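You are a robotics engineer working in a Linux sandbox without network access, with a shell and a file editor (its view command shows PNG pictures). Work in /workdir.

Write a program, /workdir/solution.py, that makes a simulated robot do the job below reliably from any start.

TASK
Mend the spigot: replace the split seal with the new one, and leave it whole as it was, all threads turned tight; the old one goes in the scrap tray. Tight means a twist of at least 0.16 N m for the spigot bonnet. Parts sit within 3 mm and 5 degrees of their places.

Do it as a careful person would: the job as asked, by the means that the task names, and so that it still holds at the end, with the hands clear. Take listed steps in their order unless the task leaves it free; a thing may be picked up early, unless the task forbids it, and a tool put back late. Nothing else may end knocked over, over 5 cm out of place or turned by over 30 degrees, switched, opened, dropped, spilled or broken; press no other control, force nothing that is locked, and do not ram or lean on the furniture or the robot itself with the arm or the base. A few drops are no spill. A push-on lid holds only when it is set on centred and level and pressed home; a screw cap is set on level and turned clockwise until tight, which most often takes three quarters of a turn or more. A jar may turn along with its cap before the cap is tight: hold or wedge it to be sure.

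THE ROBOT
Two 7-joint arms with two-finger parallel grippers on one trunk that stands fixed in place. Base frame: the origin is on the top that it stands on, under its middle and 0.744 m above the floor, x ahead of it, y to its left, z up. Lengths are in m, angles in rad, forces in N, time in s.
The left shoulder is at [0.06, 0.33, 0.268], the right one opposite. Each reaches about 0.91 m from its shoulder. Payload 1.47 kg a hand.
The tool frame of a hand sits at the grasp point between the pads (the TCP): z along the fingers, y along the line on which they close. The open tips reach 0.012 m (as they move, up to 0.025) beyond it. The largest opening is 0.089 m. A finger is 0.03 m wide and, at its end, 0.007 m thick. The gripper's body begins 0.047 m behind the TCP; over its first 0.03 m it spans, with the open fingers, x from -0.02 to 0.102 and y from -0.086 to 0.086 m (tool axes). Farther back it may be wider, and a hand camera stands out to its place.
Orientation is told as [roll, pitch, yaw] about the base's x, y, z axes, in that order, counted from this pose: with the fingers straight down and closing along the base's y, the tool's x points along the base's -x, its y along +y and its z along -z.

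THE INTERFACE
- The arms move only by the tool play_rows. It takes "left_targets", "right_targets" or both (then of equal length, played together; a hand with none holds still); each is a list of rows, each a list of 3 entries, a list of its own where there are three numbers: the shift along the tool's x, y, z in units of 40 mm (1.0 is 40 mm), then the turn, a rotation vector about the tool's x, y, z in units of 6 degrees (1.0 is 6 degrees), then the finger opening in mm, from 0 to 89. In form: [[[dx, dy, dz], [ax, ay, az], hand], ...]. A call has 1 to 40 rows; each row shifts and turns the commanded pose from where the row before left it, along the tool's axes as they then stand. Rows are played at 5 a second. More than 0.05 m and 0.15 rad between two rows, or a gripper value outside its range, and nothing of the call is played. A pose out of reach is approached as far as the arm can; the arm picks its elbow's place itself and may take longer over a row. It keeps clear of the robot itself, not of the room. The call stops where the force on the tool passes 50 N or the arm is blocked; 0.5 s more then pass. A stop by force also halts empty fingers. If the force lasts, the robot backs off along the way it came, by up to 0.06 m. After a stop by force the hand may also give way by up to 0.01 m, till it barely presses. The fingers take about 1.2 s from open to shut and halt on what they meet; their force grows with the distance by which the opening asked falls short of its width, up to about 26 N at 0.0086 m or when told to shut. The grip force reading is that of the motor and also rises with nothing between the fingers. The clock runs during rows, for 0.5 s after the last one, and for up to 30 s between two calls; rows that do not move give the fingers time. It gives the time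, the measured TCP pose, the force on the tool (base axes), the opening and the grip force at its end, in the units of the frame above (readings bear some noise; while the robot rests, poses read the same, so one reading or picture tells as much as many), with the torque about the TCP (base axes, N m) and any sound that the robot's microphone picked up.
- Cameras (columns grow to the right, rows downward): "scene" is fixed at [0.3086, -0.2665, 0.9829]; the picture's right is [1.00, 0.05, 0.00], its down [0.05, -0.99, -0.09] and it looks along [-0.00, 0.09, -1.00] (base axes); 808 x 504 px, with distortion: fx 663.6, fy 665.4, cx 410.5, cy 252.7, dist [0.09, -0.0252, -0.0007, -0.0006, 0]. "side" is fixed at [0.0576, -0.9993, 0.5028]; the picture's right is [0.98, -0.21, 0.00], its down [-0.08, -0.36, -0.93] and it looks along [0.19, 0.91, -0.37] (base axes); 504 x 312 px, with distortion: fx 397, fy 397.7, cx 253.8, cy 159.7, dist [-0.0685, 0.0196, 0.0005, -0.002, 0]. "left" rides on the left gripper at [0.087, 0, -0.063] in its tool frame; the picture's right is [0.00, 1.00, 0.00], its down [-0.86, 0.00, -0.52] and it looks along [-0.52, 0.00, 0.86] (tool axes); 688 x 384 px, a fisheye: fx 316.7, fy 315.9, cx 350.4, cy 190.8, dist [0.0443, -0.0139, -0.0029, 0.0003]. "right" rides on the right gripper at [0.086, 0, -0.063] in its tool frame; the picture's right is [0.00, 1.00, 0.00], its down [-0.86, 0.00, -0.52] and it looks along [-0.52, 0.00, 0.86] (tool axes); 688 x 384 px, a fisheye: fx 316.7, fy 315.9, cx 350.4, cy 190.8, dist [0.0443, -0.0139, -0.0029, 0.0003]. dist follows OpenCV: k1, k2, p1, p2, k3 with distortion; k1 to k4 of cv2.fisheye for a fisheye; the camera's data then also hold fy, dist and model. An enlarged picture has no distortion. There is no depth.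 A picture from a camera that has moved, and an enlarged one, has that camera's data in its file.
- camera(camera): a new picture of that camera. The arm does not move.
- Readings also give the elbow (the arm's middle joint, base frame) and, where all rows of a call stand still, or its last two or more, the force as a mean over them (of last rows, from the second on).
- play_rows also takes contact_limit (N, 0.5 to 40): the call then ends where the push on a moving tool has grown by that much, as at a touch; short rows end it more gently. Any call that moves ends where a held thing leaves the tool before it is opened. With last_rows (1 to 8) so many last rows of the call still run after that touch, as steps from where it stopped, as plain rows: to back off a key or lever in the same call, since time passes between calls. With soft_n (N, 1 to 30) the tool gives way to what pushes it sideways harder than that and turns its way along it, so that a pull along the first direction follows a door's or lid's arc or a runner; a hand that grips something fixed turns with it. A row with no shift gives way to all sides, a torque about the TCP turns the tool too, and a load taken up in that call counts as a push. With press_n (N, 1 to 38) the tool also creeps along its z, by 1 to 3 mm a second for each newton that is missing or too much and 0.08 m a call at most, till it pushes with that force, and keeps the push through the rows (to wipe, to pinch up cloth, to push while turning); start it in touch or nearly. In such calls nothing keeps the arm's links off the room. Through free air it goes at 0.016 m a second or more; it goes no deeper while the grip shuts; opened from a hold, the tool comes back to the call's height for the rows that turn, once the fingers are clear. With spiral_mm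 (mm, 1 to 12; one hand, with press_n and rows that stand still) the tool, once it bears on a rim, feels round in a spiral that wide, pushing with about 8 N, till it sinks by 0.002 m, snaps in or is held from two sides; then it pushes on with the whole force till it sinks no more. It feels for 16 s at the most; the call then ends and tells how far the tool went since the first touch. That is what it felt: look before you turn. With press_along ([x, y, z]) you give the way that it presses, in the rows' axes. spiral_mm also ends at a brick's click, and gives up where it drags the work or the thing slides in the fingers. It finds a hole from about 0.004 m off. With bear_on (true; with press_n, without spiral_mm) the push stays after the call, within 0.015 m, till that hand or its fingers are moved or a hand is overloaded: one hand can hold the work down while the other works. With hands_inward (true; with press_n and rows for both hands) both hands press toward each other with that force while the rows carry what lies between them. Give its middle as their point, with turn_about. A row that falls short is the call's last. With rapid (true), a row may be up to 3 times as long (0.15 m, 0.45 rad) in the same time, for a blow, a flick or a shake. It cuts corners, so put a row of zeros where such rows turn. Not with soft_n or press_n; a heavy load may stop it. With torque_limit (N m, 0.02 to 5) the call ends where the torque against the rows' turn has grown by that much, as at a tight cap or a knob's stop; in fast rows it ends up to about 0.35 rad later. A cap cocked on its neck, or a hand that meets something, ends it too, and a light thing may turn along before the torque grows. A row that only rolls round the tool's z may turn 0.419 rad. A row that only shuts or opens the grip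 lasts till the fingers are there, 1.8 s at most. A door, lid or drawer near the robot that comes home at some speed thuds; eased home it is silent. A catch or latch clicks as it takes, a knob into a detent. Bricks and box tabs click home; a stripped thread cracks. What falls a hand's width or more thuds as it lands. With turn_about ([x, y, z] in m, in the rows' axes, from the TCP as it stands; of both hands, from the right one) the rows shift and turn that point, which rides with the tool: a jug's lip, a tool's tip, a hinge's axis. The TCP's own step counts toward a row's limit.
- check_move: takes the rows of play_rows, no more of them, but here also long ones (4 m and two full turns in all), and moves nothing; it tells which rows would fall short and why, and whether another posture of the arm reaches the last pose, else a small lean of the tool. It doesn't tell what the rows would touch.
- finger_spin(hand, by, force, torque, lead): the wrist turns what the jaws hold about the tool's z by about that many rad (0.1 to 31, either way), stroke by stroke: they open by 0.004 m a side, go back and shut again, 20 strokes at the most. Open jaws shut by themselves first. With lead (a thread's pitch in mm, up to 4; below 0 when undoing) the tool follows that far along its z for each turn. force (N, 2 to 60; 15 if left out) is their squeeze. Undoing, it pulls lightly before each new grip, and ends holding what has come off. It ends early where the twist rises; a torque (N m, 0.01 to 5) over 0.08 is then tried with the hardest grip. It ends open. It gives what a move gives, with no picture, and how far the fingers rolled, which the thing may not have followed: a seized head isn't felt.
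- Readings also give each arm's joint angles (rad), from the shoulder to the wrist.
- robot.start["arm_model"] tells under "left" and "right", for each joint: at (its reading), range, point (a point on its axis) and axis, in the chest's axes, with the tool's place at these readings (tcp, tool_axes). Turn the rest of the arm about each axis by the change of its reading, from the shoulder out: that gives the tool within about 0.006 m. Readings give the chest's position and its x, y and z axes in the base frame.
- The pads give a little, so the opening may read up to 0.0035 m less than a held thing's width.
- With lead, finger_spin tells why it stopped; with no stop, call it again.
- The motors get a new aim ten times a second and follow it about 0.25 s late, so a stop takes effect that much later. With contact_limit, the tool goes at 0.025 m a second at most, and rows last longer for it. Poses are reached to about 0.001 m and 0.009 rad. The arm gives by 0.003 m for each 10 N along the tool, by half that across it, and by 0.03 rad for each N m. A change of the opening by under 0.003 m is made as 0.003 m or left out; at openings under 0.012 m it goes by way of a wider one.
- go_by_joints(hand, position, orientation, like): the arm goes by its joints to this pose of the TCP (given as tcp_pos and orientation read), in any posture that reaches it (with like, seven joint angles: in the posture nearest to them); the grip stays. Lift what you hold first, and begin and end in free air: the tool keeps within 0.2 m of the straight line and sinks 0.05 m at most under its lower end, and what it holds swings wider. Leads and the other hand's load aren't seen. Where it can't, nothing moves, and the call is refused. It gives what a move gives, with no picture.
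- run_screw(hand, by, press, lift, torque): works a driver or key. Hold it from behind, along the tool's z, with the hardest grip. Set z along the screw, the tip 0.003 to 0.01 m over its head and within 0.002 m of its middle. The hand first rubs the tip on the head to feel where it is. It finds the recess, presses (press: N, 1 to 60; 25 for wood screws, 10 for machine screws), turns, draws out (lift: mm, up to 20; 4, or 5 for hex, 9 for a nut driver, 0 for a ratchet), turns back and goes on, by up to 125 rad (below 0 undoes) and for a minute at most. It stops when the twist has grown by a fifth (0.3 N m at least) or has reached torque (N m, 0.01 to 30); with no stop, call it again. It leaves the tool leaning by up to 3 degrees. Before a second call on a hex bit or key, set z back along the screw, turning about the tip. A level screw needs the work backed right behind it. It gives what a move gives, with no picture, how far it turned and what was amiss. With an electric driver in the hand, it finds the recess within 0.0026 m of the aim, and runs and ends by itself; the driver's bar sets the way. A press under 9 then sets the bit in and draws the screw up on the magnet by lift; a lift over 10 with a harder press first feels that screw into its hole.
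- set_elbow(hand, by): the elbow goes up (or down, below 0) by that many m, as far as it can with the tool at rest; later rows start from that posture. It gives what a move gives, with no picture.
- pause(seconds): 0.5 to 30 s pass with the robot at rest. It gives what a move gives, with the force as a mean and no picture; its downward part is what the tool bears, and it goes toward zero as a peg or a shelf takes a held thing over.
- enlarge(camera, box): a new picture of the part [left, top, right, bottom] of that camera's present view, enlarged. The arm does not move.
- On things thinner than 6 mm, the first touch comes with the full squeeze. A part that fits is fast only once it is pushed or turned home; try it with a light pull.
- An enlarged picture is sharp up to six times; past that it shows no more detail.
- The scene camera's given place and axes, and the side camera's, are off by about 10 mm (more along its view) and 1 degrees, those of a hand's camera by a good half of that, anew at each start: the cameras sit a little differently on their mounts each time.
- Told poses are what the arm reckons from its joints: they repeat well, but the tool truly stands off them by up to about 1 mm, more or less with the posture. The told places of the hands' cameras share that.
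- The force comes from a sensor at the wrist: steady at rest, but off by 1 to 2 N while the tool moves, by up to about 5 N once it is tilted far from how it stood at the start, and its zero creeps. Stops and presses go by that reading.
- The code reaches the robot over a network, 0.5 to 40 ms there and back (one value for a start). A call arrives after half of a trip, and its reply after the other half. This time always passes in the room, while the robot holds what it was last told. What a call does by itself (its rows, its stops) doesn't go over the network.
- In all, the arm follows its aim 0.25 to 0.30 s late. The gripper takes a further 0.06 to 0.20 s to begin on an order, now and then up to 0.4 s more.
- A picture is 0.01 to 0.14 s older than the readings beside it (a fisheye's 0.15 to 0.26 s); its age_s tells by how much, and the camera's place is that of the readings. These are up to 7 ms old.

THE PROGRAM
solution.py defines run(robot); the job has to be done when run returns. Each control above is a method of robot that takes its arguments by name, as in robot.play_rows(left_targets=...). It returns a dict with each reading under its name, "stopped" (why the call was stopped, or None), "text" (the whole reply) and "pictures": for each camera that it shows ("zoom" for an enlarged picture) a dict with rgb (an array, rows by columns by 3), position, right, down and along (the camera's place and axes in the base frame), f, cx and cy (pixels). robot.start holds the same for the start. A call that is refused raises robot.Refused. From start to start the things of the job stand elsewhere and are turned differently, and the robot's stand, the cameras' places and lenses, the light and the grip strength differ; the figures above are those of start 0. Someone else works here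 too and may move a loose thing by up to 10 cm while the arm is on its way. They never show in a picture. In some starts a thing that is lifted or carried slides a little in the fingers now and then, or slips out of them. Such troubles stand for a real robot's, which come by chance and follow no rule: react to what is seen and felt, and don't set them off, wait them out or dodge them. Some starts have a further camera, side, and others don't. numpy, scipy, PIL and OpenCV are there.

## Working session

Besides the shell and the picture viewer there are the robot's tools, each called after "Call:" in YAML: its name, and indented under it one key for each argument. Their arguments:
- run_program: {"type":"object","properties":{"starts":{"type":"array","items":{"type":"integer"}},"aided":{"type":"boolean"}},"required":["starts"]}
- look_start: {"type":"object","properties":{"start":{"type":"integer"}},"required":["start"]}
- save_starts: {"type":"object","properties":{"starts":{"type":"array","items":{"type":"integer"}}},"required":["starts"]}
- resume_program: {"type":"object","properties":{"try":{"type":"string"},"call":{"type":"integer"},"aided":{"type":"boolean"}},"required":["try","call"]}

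Start 0 reads:
t: 0.0
left_tcp_pos: [0.3173, -0.0429, 0.416]
left_orientation: [0.0, 0.0, 0.0]
left_ft_force: [0.0, 0.0, 0.0]
left_torque: [0.0, 0.0, 0.0]
left_finger_gap: 0.0887
left_grasp_force: 0.1
left_joint angles: [0.866, -0.042, 0.096, 1.548, 0.003, 1.635, -2.178]
left_elbow: [0.082, 0.296, 0.563]
right_tcp_pos: [0.3422, -0.5124, 0.4127]
right_orientation: [0.0, 0.0, -0.002]
right_ft_force: [0.0, 0.0, 0.0]
right_torque: [0.0, 0.0, 0.0]
right_finger_gap: 0.0887
right_grasp_force: 0.1
right_joint angles: [-1.023, -0.464, 0.314, 1.925, 0.14, 1.66, 2.414]
right_elbow: [0.0291, -0.2479, 0.5519]
chest position: [0.0001, 0.0002, 0.2679]
chest axes: [[1.0, -0.0003, 0.0], [0.0003, 1.0, 0.0], [0.0, 0.0, 1.0]]
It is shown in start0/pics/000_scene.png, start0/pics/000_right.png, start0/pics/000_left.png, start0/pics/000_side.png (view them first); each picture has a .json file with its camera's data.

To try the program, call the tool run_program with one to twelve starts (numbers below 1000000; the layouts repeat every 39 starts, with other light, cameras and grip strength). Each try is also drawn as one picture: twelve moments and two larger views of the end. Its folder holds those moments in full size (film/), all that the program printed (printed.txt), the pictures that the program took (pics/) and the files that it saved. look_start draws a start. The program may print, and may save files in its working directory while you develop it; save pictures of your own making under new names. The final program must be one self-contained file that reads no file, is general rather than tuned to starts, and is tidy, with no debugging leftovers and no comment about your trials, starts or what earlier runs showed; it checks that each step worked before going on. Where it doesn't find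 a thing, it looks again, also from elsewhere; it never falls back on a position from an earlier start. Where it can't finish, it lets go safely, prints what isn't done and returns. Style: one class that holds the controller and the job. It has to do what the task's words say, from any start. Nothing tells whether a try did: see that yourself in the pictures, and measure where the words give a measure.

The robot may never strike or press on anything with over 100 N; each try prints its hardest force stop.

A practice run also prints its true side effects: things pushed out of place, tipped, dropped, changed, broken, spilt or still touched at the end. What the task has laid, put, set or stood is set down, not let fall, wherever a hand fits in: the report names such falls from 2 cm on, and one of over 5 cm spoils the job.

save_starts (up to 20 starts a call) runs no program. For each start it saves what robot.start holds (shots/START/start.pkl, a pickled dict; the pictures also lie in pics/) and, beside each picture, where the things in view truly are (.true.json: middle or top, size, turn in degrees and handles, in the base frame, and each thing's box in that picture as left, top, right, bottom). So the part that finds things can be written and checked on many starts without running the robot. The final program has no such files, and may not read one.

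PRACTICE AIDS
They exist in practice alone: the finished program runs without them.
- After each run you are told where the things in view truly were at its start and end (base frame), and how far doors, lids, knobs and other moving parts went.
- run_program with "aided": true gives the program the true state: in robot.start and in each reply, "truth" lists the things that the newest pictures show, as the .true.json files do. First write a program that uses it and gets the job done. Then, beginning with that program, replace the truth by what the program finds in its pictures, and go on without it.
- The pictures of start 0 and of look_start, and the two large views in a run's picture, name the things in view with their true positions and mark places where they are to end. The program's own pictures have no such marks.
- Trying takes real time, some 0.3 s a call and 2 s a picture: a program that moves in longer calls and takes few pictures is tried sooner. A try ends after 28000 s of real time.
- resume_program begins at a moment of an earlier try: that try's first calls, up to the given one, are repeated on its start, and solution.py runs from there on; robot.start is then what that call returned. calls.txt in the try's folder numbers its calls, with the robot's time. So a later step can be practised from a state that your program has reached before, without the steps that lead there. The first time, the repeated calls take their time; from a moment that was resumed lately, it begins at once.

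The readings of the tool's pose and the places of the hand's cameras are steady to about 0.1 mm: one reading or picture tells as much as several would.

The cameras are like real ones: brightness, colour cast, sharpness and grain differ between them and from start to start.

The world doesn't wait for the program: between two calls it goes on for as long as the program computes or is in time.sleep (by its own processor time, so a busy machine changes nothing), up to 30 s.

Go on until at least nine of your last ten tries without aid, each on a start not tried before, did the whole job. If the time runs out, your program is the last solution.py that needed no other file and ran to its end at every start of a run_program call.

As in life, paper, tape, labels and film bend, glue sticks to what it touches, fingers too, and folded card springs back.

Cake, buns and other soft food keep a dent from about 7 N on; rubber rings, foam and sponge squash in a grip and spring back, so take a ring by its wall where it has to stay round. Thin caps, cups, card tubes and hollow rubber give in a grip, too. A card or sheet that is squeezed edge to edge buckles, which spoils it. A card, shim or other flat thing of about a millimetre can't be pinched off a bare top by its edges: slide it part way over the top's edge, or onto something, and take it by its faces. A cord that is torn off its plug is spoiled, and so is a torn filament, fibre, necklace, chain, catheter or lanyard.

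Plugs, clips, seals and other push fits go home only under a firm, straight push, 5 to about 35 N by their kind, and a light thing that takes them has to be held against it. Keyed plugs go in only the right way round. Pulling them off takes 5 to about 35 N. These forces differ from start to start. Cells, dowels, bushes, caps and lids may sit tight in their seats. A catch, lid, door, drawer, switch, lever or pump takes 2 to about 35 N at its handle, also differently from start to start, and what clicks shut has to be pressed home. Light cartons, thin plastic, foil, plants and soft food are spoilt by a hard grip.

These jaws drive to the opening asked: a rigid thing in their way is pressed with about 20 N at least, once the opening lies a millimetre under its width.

```bash
cd /workdir; ls -laR . | head -50; cat start0/pics/*.json; nproc; free -g; python3 -c "import cv2, scipy, numpy; print(cv2.__version__, scipy.__version__, numpy.__version__)"
```

```text
.:
total 16
drwxr-xr-x  4 agent agent 4096 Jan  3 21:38 .
drwxr-xr-x 22 root  root  4096 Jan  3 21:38 ..
drwxr-xr-x  2 agent agent 4096 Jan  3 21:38 pics
drwxr-xr-x  3 agent agent 4096 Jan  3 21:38 start0

./pics:
total 8
drwxr-xr-x 2 agent agent 4096 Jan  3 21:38 .
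drwxr-xr-x 4 agent agent 4096 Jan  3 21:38 ..

./start0:
total 12
drwxr-xr-x 3 agent agent 4096 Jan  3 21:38 .
drwxr-xr-x 4 agent agent 4096 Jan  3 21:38 ..
drwxr-xr-x 2 agent agent 4096 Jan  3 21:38 pics

./start0/pics:
total 1432
drwxr-xr-x 2 agent agent   4096 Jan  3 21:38 .
drwxr-xr-x 3 agent agent   4096 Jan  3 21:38 ..
-rw-r--r-- 1 agent agent    272 Jan  1  1970 000_left.json
-rw-r--r-- 1 agent agent 345282 Jan  1  1970 000_left.png
-rw-r--r-- 1 agent agent    274 Jan  1  1970 000_right.json
-rw-r--r-- 1 agent agent 377884 Jan  1  1970 000_right.png
-rw-r--r-- 1 agent agent    276 Jan  1  1970 000_scene.json
-rw-r--r-- 1 agent agent 471956 Jan  1  1970 000_scene.png
-rw-r--r-- 1 agent agent    273 Jan  1  1970 000_side.json
-rw-r--r-- 1 agent agent 237435 Jan  1  1970 000_side.png
{"position": [0.2308, -0.0412, 0.4782], "right": [0.0005, 1.0, -0.0022], "down": [0.8559, 0.0007, 0.517], "along": [0.517, -0.0022, -0.8559], "f": 316.7, "cx": 350.4, "cy": 190.8, "fy": 315.9, "dist": [0.0443, -0.0139, -0.0029, 0.0003], "model": "fisheye", "age_s": 0.175}{"position": [0.2559, -0.5111, 0.4749], "right": [0.001, 1.0, -0.0013], "down": [0.8561, -0.0002, 0.5168], "along": [0.5168, -0.0016, -0.8561], "f": 316.7, "cx": 350.4, "cy": 190.8, "fy": 315.9, "dist": [0.0443, -0.0139, -0.0029, 0.0003], "model": "fisheye", "age_s": 0.223}{"position": [0.3086, -0.2665, 0.9829], "right": [0.9986, 0.0525, 0.0], "down": [0.0522, -0.9945, -0.0907], "along": [-0.0048, 0.0906, -0.9959], "f": 663.6, "cx": 410.5, "cy": 252.7, "fy": 665.4, "dist": [0.09, -0.0252, -0.0007, -0.0006, 0], "model": "radial", "age_s": 0.032}{"position": [0.0576, -0.9993, 0.5028], "right": [0.9782, -0.2075, 0.0], "down": [-0.0761, -0.359, -0.9302], "along": [0.193, 0.91, -0.3669], "f": 397.0, "cx": 253.8, "cy": 159.7,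 "fy": 397.7, "dist": [-0.0685, 0.0196, 0.0005, -0.002, 0], "model": "radial", "age_s": 0.046}2
               total        used        free      shared  buff/cache   available
Mem:               3           0           3           0           0           3
Swap:              0           0           0
4.12.0 1.16.1 2.3.5
```

View /workdir/start0/pics/000_scene.png

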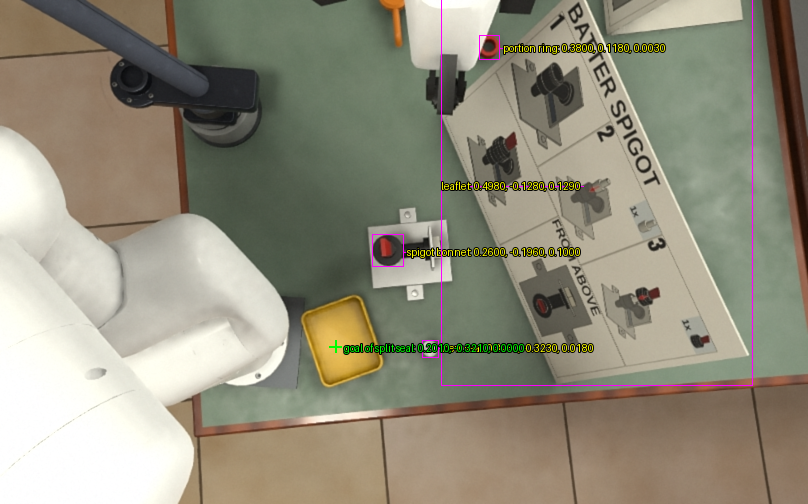

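View /workdir/start0/pics/000_right.png

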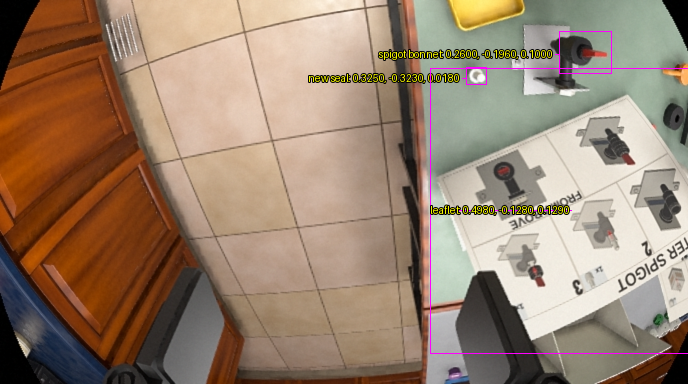

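View /workdir/start0/pics/000_left.png

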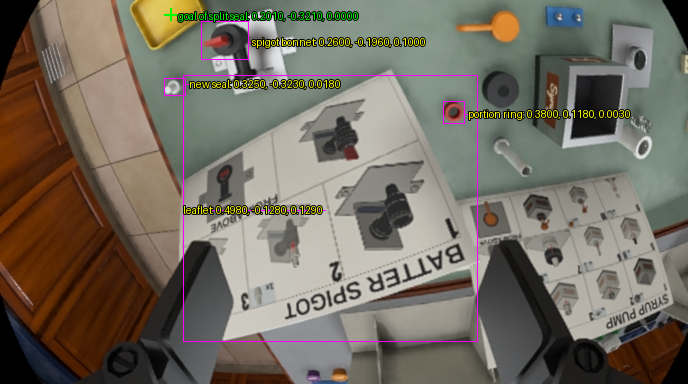

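View /workdir/start0/pics/000_side.png

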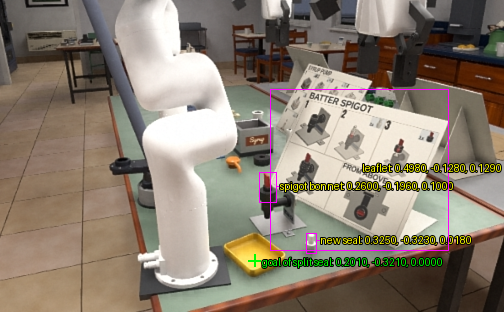

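Call:
save_starts:
  starts: [0,1,2,3,4,5,6,7,8,9,10,11,12,13,14,15,16,17,18,19]

```text
shots/0: start.pkl, pics/000_scene.true.json, pics/000_right.true.json, pics/000_left.true.json, pics/000_side.true.json
shots/1: start.pkl, pics/000_scene.true.json, pics/000_right.true.json, pics/000_left.true.json, pics/000_side.true.json
shots/2: start.pkl, pics/000_scene.true.json, pics/000_right.true.json, pics/000_left.true.json, pics/000_side.true.json
shots/3: start.pkl, pics/000_scene.true.json, pics/000_right.true.json, pics/000_left.true.json, pics/000_side.true.json
shots/4: start.pkl, pics/000_scene.true.json, pics/000_right.true.json, pics/000_left.true.json, pics/000_side.true.json
shots/5: start.pkl, pics/000_scene.true.json, pics/000_right.true.json, pics/000_left.true.json, pics/000_side.true.json
shots/6: start.pkl, pics/000_scene.true.json, pics/000_right.true.json, pics/000_left.true.json, pics/000_side.true.json
shots/7: start.pkl, pics/000_scene.true.json, pics/000_right.true.json, pics/000_left.true.json, pics/000_side.true.json
shots/8: start.pkl, pics/000_scene.true.json, pics/000_right.true.json, pics/000_left.true.json, pics/000_side.true.json
shots/9: start.pkl, pics/000_scene.true.json, pics/000_right.true.json, pics/000_left.true.json, pics/000_side.true.json
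shots/10: start.pkl, pics/000_scene.true.json, pics/000_right.true.json, pics/000_left.true.json, pics/000_side.true.json
shots/11: start.pkl, pics/000_scene.true.json, pics/000_right.true.json, pics/000_left.true.json, pics/000_side.true.json
shots/12: start.pkl, pics/000_scene.true.json, pics/000_right.true.json, pics/000_left.true.json, pics/000_side.true.json
shots/13: start.pkl, pics/000_scene.true.json, pics/000_right.true.json, pics/000_left.true.json, pics/000_side.true.json
shots/14: start.pkl, pics/000_scene.true.json, pics/000_right.true.json, pics/000_left.true.json, pics/000_side.true.json
shots/15: start.pkl, pics/000_scene.true.json, pics/000_right.true.json, pics/000_left.true.json, pics/000_side.true.json
shots/16: start.pkl, pics/000_scene.true.json, pics/000_right.true.json, pics/000_left.true.json, pics/000_side.true.json
shots/17: start.pkl, pics/000_scene.true.json, pics/000_right.true.json, pics/000_left.true.json, pics/000_side.true.json
shots/18: start.pkl, pics/000_scene.true.json, pics/000_right.true.json, pics/000_left.true.json, pics/000_side.true.json
shots/19: start.pkl, pics/000_scene.true.json, pics/000_right.true.json, pics/000_left.true.json, pics/000_side.true.json
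```

```bash
cd /workdir; ls -R shots/0; for f in shots/0/pics/*.true.json; do echo $f; cat $f; echo; done; python3 -c "
import pickle
d=pickle.load(open('shots/0/start.pkl','rb'))
for k,v in d.items():
    if k!='pictures': print(k, v)
for k,v in d['pictures'].items(): print(k, {a:(b if a!='rgb' else b.shape) for a,b in v.items()})
"
```

```text
shots/0:
pics
start.pkl

shots/0/pics:
000_left.json
000_left.png
000_left.true.json
000_right.json
000_right.png
000_right.true.json
000_scene.json
000_scene.png
000_scene.true.json
000_side.json
000_side.png
000_side.true.json
shots/0/pics/000_left.true.json
{"time_s": 0.0, "things": [{"name": "new seal", "centre": [0.325, -0.323, 0.018], "size": [0.022, 0.022, 0.043], "yaw": 71.0, "tilt": 0, "foot_top_z": [-0.004, 0.039], "box": [164, 78, 185, 95]}, {"name": "spigot bonnet", "centre": [0.26, -0.196, 0.1], "size": [0.04, 0.04, 0.062], "yaw": -81.0, "tilt": 0, "foot_top_z": [0.069, 0.131], "box": [201, 21, 248, 59]}, {"name": "scrap tray", "top": [0.201, -0.321, 0.0], "size": [0.08, 0.1], "yaw": -156.0}, {"name": "leaflet", "centre": [0.498, -0.128, 0.129], "size": [0.42, 0.193, 0.265], "yaw": -63.0, "tilt": 0, "foot_top_z": [-0.004, 0.262], "box": [183, 75, 477, 341]}, {"name": "portion ring", "centre": [0.38, 0.118, 0.003], "size": [0.03, 0.03, 0.014], "yaw": -81.0, "tilt": 0, "foot_top_z": [-0.004, 0.01], "box": [443, 101, 464, 123]}]}
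shots/0/pics/000_right.true.json
{"time_s": 0.0, "things": [{"name": "new seal", "centre": [0.325, -0.323, 0.018], "size": [0.022, 0.022, 0.043], "yaw": 71.0, "tilt": 0, "foot_top_z": [-0.004, 0.039], "box": [466, 67, 486, 84]}, {"name": "spigot bonnet", "centre": [0.26, -0.196, 0.1], "size": [0.04, 0.04, 0.062], "yaw": -81.0, "tilt": 0, "foot_top_z": [0.069, 0.131], "box": [559, 31, 611, 73]}, {"name": "scrap tray", "top": [0.201, -0.321, 0.0], "size": [0.08, 0.1], "yaw": -156.0}, {"name": "leaflet", "centre": [0.498, -0.128, 0.129], "size": [0.42, 0.193, 0.265], "yaw": -63.0, "tilt": 0, "foot_top_z": [-0.004, 0.262], "box": [430, 68, 712, 353]}, {"name": "portion ring", "centre": [0.38, 0.118, 0.003], "size": [0.03, 0.03, 0.014], "yaw": -81.0, "tilt": 0, "foot_top_z": [-0.004, 0.01]}]}
shots/0/pics/000_scene.true.json
{"time_s": 0.0, "things": [{"name": "new seal", "centre": [0.325, -0.323, 0.018], "size": [0.022, 0.022, 0.043], "yaw": 71.0, "tilt": 0, "foot_top_z": [-0.004, 0.039], "box": [422, 340, 438, 357]}, {"name": "spigot bonnet", "centre": [0.26, -0.196, 0.1], "size": [0.04, 0.04, 0.062], "yaw": -81.0, "tilt": 0, "foot_top_z": [0.069, 0.131], "box": [372, 234, 403, 266]}, {"name": "scrap tray", "top": [0.201, -0.321, 0.0], "size": [0.08, 0.1], "yaw": -156.0}, {"name": "leaflet", "centre": [0.498, -0.128, 0.129], "size": [0.42, 0.193, 0.265], "yaw": -63.0, "tilt": 0, "foot_top_z": [-0.004, 0.262], "box": [441, -7, 752, 385]}, {"name": "portion ring", "centre": [0.38, 0.118, 0.003], "size": [0.03, 0.03, 0.014], "yaw": -81.0, "tilt": 0, "foot_top_z": [-0.004, 0.01], "box": [479, 35, 499, 59]}]}
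shots/0/pics/000_side.true.json
{"time_s": 0.0, "things": [{"name": "new seal", "centre": [0.325, -0.323, 0.018], "size": [0.022, 0.022, 0.043], "yaw": 71.0, "tilt": 0, "foot_top_z": [-0.004, 0.039], "box": [306, 233, 316, 253]}, {"name": "spigot bonnet", "centre": [0.26, -0.196, 0.1], "size": [0.04, 0.04, 0.062], "yaw": -81.0, "tilt": 0, "foot_top_z": [0.069, 0.131], "box": [259, 172, 276, 202]}, {"name": "scrap tray", "top": [0.201, -0.321, 0.0], "size": [0.08, 0.1], "yaw": -156.0}, {"name": "leaflet", "centre": [0.498, -0.128, 0.129], "size": [0.42, 0.193, 0.265], "yaw": -63.0, "tilt": 0, "foot_top_z": [-0.004, 0.262], "box": [270, 89, 448, 250]}, {"name": "portion ring", "centre": [0.38, 0.118, 0.003], "size": [0.03, 0.03, 0.014], "yaw": -81.0, "tilt": 0, "foot_top_z": [-0.004, 0.01]}]}
stopped None
text t: 0.0
left_tcp_pos: [0.3173, -0.0429, 0.416]
left_orientation: [0.0, 0.0, 0.0]
left_ft_force: [0.0, 0.0, 0.0]
left_torque: [0.0, 0.0, 0.0]
left_finger_gap: 0.0887
left_grasp_force: 0.1
left_joint angles: [0.866, -0.042, 0.096, 1.548, 0.003, 1.635, -2.178]
left_elbow: [0.082, 0.296, 0.563]
right_tcp_pos: [0.3422, -0.5124, 0.4127]
right_orientation: [0.0, 0.0, -0.002]
right_ft_force: [0.0, 0.0, 0.0]
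right_torque: [0.0, 0.0, 0.0]
right_finger_gap: 0.0887
right_grasp_force: 0.1
right_joint angles: [-1.023, -0.464, 0.314, 1.925, 0.14, 1.66, 2.414]
right_elbow: [0.0291, -0.2479, 0.5519]
chest position: [0.0001, 0.0002, 0.2679]
chest axes: [[1.0, -0.0003, 0.0], [0.0003, 1.0, 0.0], [0.0, 0.0, 1.0]]
t 0.0
left_tcp_pos [0.3173, -0.0429, 0.416]
left_orientation [0.0, 0.0, 0.0]
left_ft_force [0.0, 0.0, 0.0]
left_torque [0.0, 0.0, 0.0]
left_finger_gap 0.0887
left_grasp_force 0.1
left_joint angles [0.866, -0.042, 0.096, 1.548, 0.003, 1.635, -2.178]
left_elbow [0.082, 0.296, 0.563]
right_tcp_pos [0.3422, -0.5124, 0.4127]
right_orientation [0.0, 0.0, -0.002]
right_ft_force [0.0, 0.0, 0.0]
right_torque [0.0, 0.0, 0.0]
right_finger_gap 0.0887
right_grasp_force 0.1
right_joint angles [-1.023, -0.464, 0.314, 1.925, 0.14, 1.66, 2.414]
right_elbow [0.0291, -0.2479, 0.5519]
chest position [0.0001, 0.0002, 0.2679]
chest axes [[1.0, -0.0003, 0.0], [0.0003, 1.0, 0.0], [0.0, 0.0, 1.0]]
arm_model {'left': {'at': [0.86603, -0.04224, 0.09669, 1.54758, 0.00401, 1.63555, -2.17904], 'range': [[-3.05433, 3.05433], [-2.02458, 2.05949], [-3.05433, 3.05433], [-0.05236, 3.15905], [-3.05433, 3.05433], [-1.65806, 3.10669], [-3.05433, 3.05433]], 'point': [[0.06, 0.33, 0.0], [0.06, 0.33, 0.0], [0.052, 0.3394, 0.2928], [0.082, 0.2964, 0.295], [0.2741, 0.0198, 0.3946], [0.2741, 0.0198, 0.3946], [0.3175, -0.0426, 0.2977]], 'axis': [[0.0, 0.0, -1.0], [0.7617, 0.6479, 0.0], [0.0273, -0.0321, -0.9991], [0.8206, 0.5715, 0.0041], [-0.57, 0.819, -0.0652], [0.8208, 0.5712, 0.0001], [-0.0004, 0.0004, 1.0]], 'slides': [False, False, False, False, False, False, False], 'tcp': [0.3176, -0.0427, 0.1479], 'tool_axes': [[-1.0, 0.0002, -0.0004], [0.0002, 1.0, -0.0004], [0.0004, -0.0004, -1.0]]}, 'right': {'at': [-1.02364,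 -0.46461, 0.31468, 1.9251, 0.13998, 1.66033, 2.41431], 'range': [[-3.05433, 3.05433], [-2.02458, 2.05949], [-3.05433, 3.05433], [-0.05236, 3.15905], [-3.05433, 3.05433], [-1.65806, 3.10669], [-3.05433, 3.05433]], 'point': [[0.06, -0.33, 0.0], [0.06, -0.33, 0.0], [-0.0083, -0.2179, 0.262], [0.0288, -0.2475, 0.2843], [0.2855, -0.4618, 0.3914], [0.2855, -0.4618, 0.3914], [0.3423, -0.5124, 0.2944]], 'axis': [[0.0, 0.0, 1.0], [0.854, 0.5203, 0.0], [-0.2332, 0.3827, 0.894], [0.6681, 0.7311, -0.1387], [0.7436, -0.6626, 0.0895], [0.6652, 0.7466, 0.0003], [0.0003, 0.0002, -1.0]], 'slides': [False, False, False, False, False, False, False], 'tcp': [0.3423, -0.5124, 0.1446], 'tool_axes': [[-1.0, 0.0006, -0.0003], [0.0006, 1.0, 0.0002], [0.0003, 0.0002, -1.0]]}}
scene {'position': array([ 0.3086, -0.2665,  0.9829]), 'right': array([0.9986, 0.0525, 0.    ]), 'down': array([ 0.0522, -0.9945, -0.0907]), 'along': array([-0.0048,  0.0906, -0.9959]), 'f': 663.6, 'cx': 410.5, 'cy': 252.7, 'fy': 665.4, 'dist': array([ 0.09  , -0.0252, -0.0007, -0.0006,  0.    ]), 'model': 'radial', 'age_s': 0.032, 'rgb': (504, 808, 3)}
right {'position': array([ 0.2559, -0.5111,  0.4749]), 'right': array([ 0.001 ,  1.    , -0.0013]), 'down': array([ 8.561e-01, -2.000e-04,  5.168e-01]), 'along': array([ 0.5168, -0.0016, -0.8561]), 'f': 316.7, 'cx': 350.4, 'cy': 190.8, 'fy': 315.9, 'dist': array([ 0.0443, -0.0139, -0.0029,  0.0003]), 'model': 'fisheye', 'age_s': 0.223, 'rgb': (384, 688, 3)}
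left {'position': array([ 0.2308, -0.0412,  0.4782]), 'right': array([ 5.0e-04,  1.0e+00, -2.2e-03]), 'down': array([8.559e-01, 7.000e-04, 5.170e-01]), 'along': array([ 0.517 , -0.0022, -0.8559]), 'f': 316.7, 'cx': 350.4, 'cy': 190.8, 'fy': 315.9, 'dist': array([ 0.0443, -0.0139, -0.0029,  0.0003]), 'model': 'fisheye', 'age_s': 0.175, 'rgb': (384, 688, 3)}
side {'position': array([ 0.0576, -0.9993,  0.5028]), 'right': array([ 0.9782, -0.2075,  0.    ]), 'down': array([-0.0761, -0.359 , -0.9302]), 'along': array([ 0.193 ,  0.91  , -0.3669]), 'f': 397.0, 'cx': 253.8, 'cy': 159.7, 'fy': 397.7, 'dist': array([-0.0685,  0.0196,  0.0005, -0.002 ,  0.    ]), 'model': 'radial', 'age_s': 0.046, 'rgb': (312, 504, 3)}
```

Call:
save_starts:
  starts: [20,21,22,23,24,25,26,27,28,29,30,31,32,33,34,35,36,37,38]

```text
shots/20: start.pkl, pics/000_scene.true.json, pics/000_right.true.json, pics/000_left.true.json, pics/000_side.true.json
shots/21: start.pkl, pics/000_scene.true.json, pics/000_right.true.json, pics/000_left.true.json, pics/000_side.true.json
shots/22: start.pkl, pics/000_scene.true.json, pics/000_right.true.json, pics/000_left.true.json, pics/000_side.true.json
shots/23: start.pkl, pics/000_scene.true.json, pics/000_right.true.json, pics/000_left.true.json, pics/000_side.true.json
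shots/24: start.pkl, pics/000_scene.true.json, pics/000_right.true.json, pics/000_left.true.json, pics/000_side.true.json
shots/25: start.pkl, pics/000_scene.true.json, pics/000_right.true.json, pics/000_left.true.json, pics/000_side.true.json
shots/26: start.pkl, pics/000_scene.true.json, pics/000_right.true.json, pics/000_left.true.json, pics/000_side.true.json
shots/27: start.pkl, pics/000_scene.true.json, pics/000_right.true.json, pics/000_left.true.json, pics/000_side.true.json
shots/28: start.pkl, pics/000_scene.true.json, pics/000_right.true.json, pics/000_left.true.json, pics/000_side.true.json
shots/29: start.pkl, pics/000_scene.true.json, pics/000_right.true.json, pics/000_left.true.json, pics/000_side.true.json
shots/30: start.pkl, pics/000_scene.true.json, pics/000_right.true.json, pics/000_left.true.json, pics/000_side.true.json
shots/31: start.pkl, pics/000_scene.true.json, pics/000_right.true.json, pics/000_left.true.json, pics/000_side.true.json
shots/32: start.pkl, pics/000_scene.true.json, pics/000_right.true.json, pics/000_left.true.json, pics/000_side.true.json
shots/33: start.pkl, pics/000_scene.true.json, pics/000_right.true.json, pics/000_left.true.json, pics/000_side.true.json
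shots/34: start.pkl, pics/000_scene.true.json, pics/000_right.true.json, pics/000_left.true.json, pics/000_side.true.json
shots/35: start.pkl, pics/000_scene.true.json, pics/000_right.true.json, pics/000_left.true.json, pics/000_side.true.json
shots/36: start.pkl, pics/000_scene.true.json, pics/000_right.true.json, pics/000_left.true.json, pics/000_side.true.json
shots/37: start.pkl, pics/000_scene.true.json, pics/000_right.true.json, pics/000_left.true.json, pics/000_side.true.json
shots/38: start.pkl, pics/000_scene.true.json, pics/000_right.true.json, pics/000_left.true.json, pics/000_side.true.json
```

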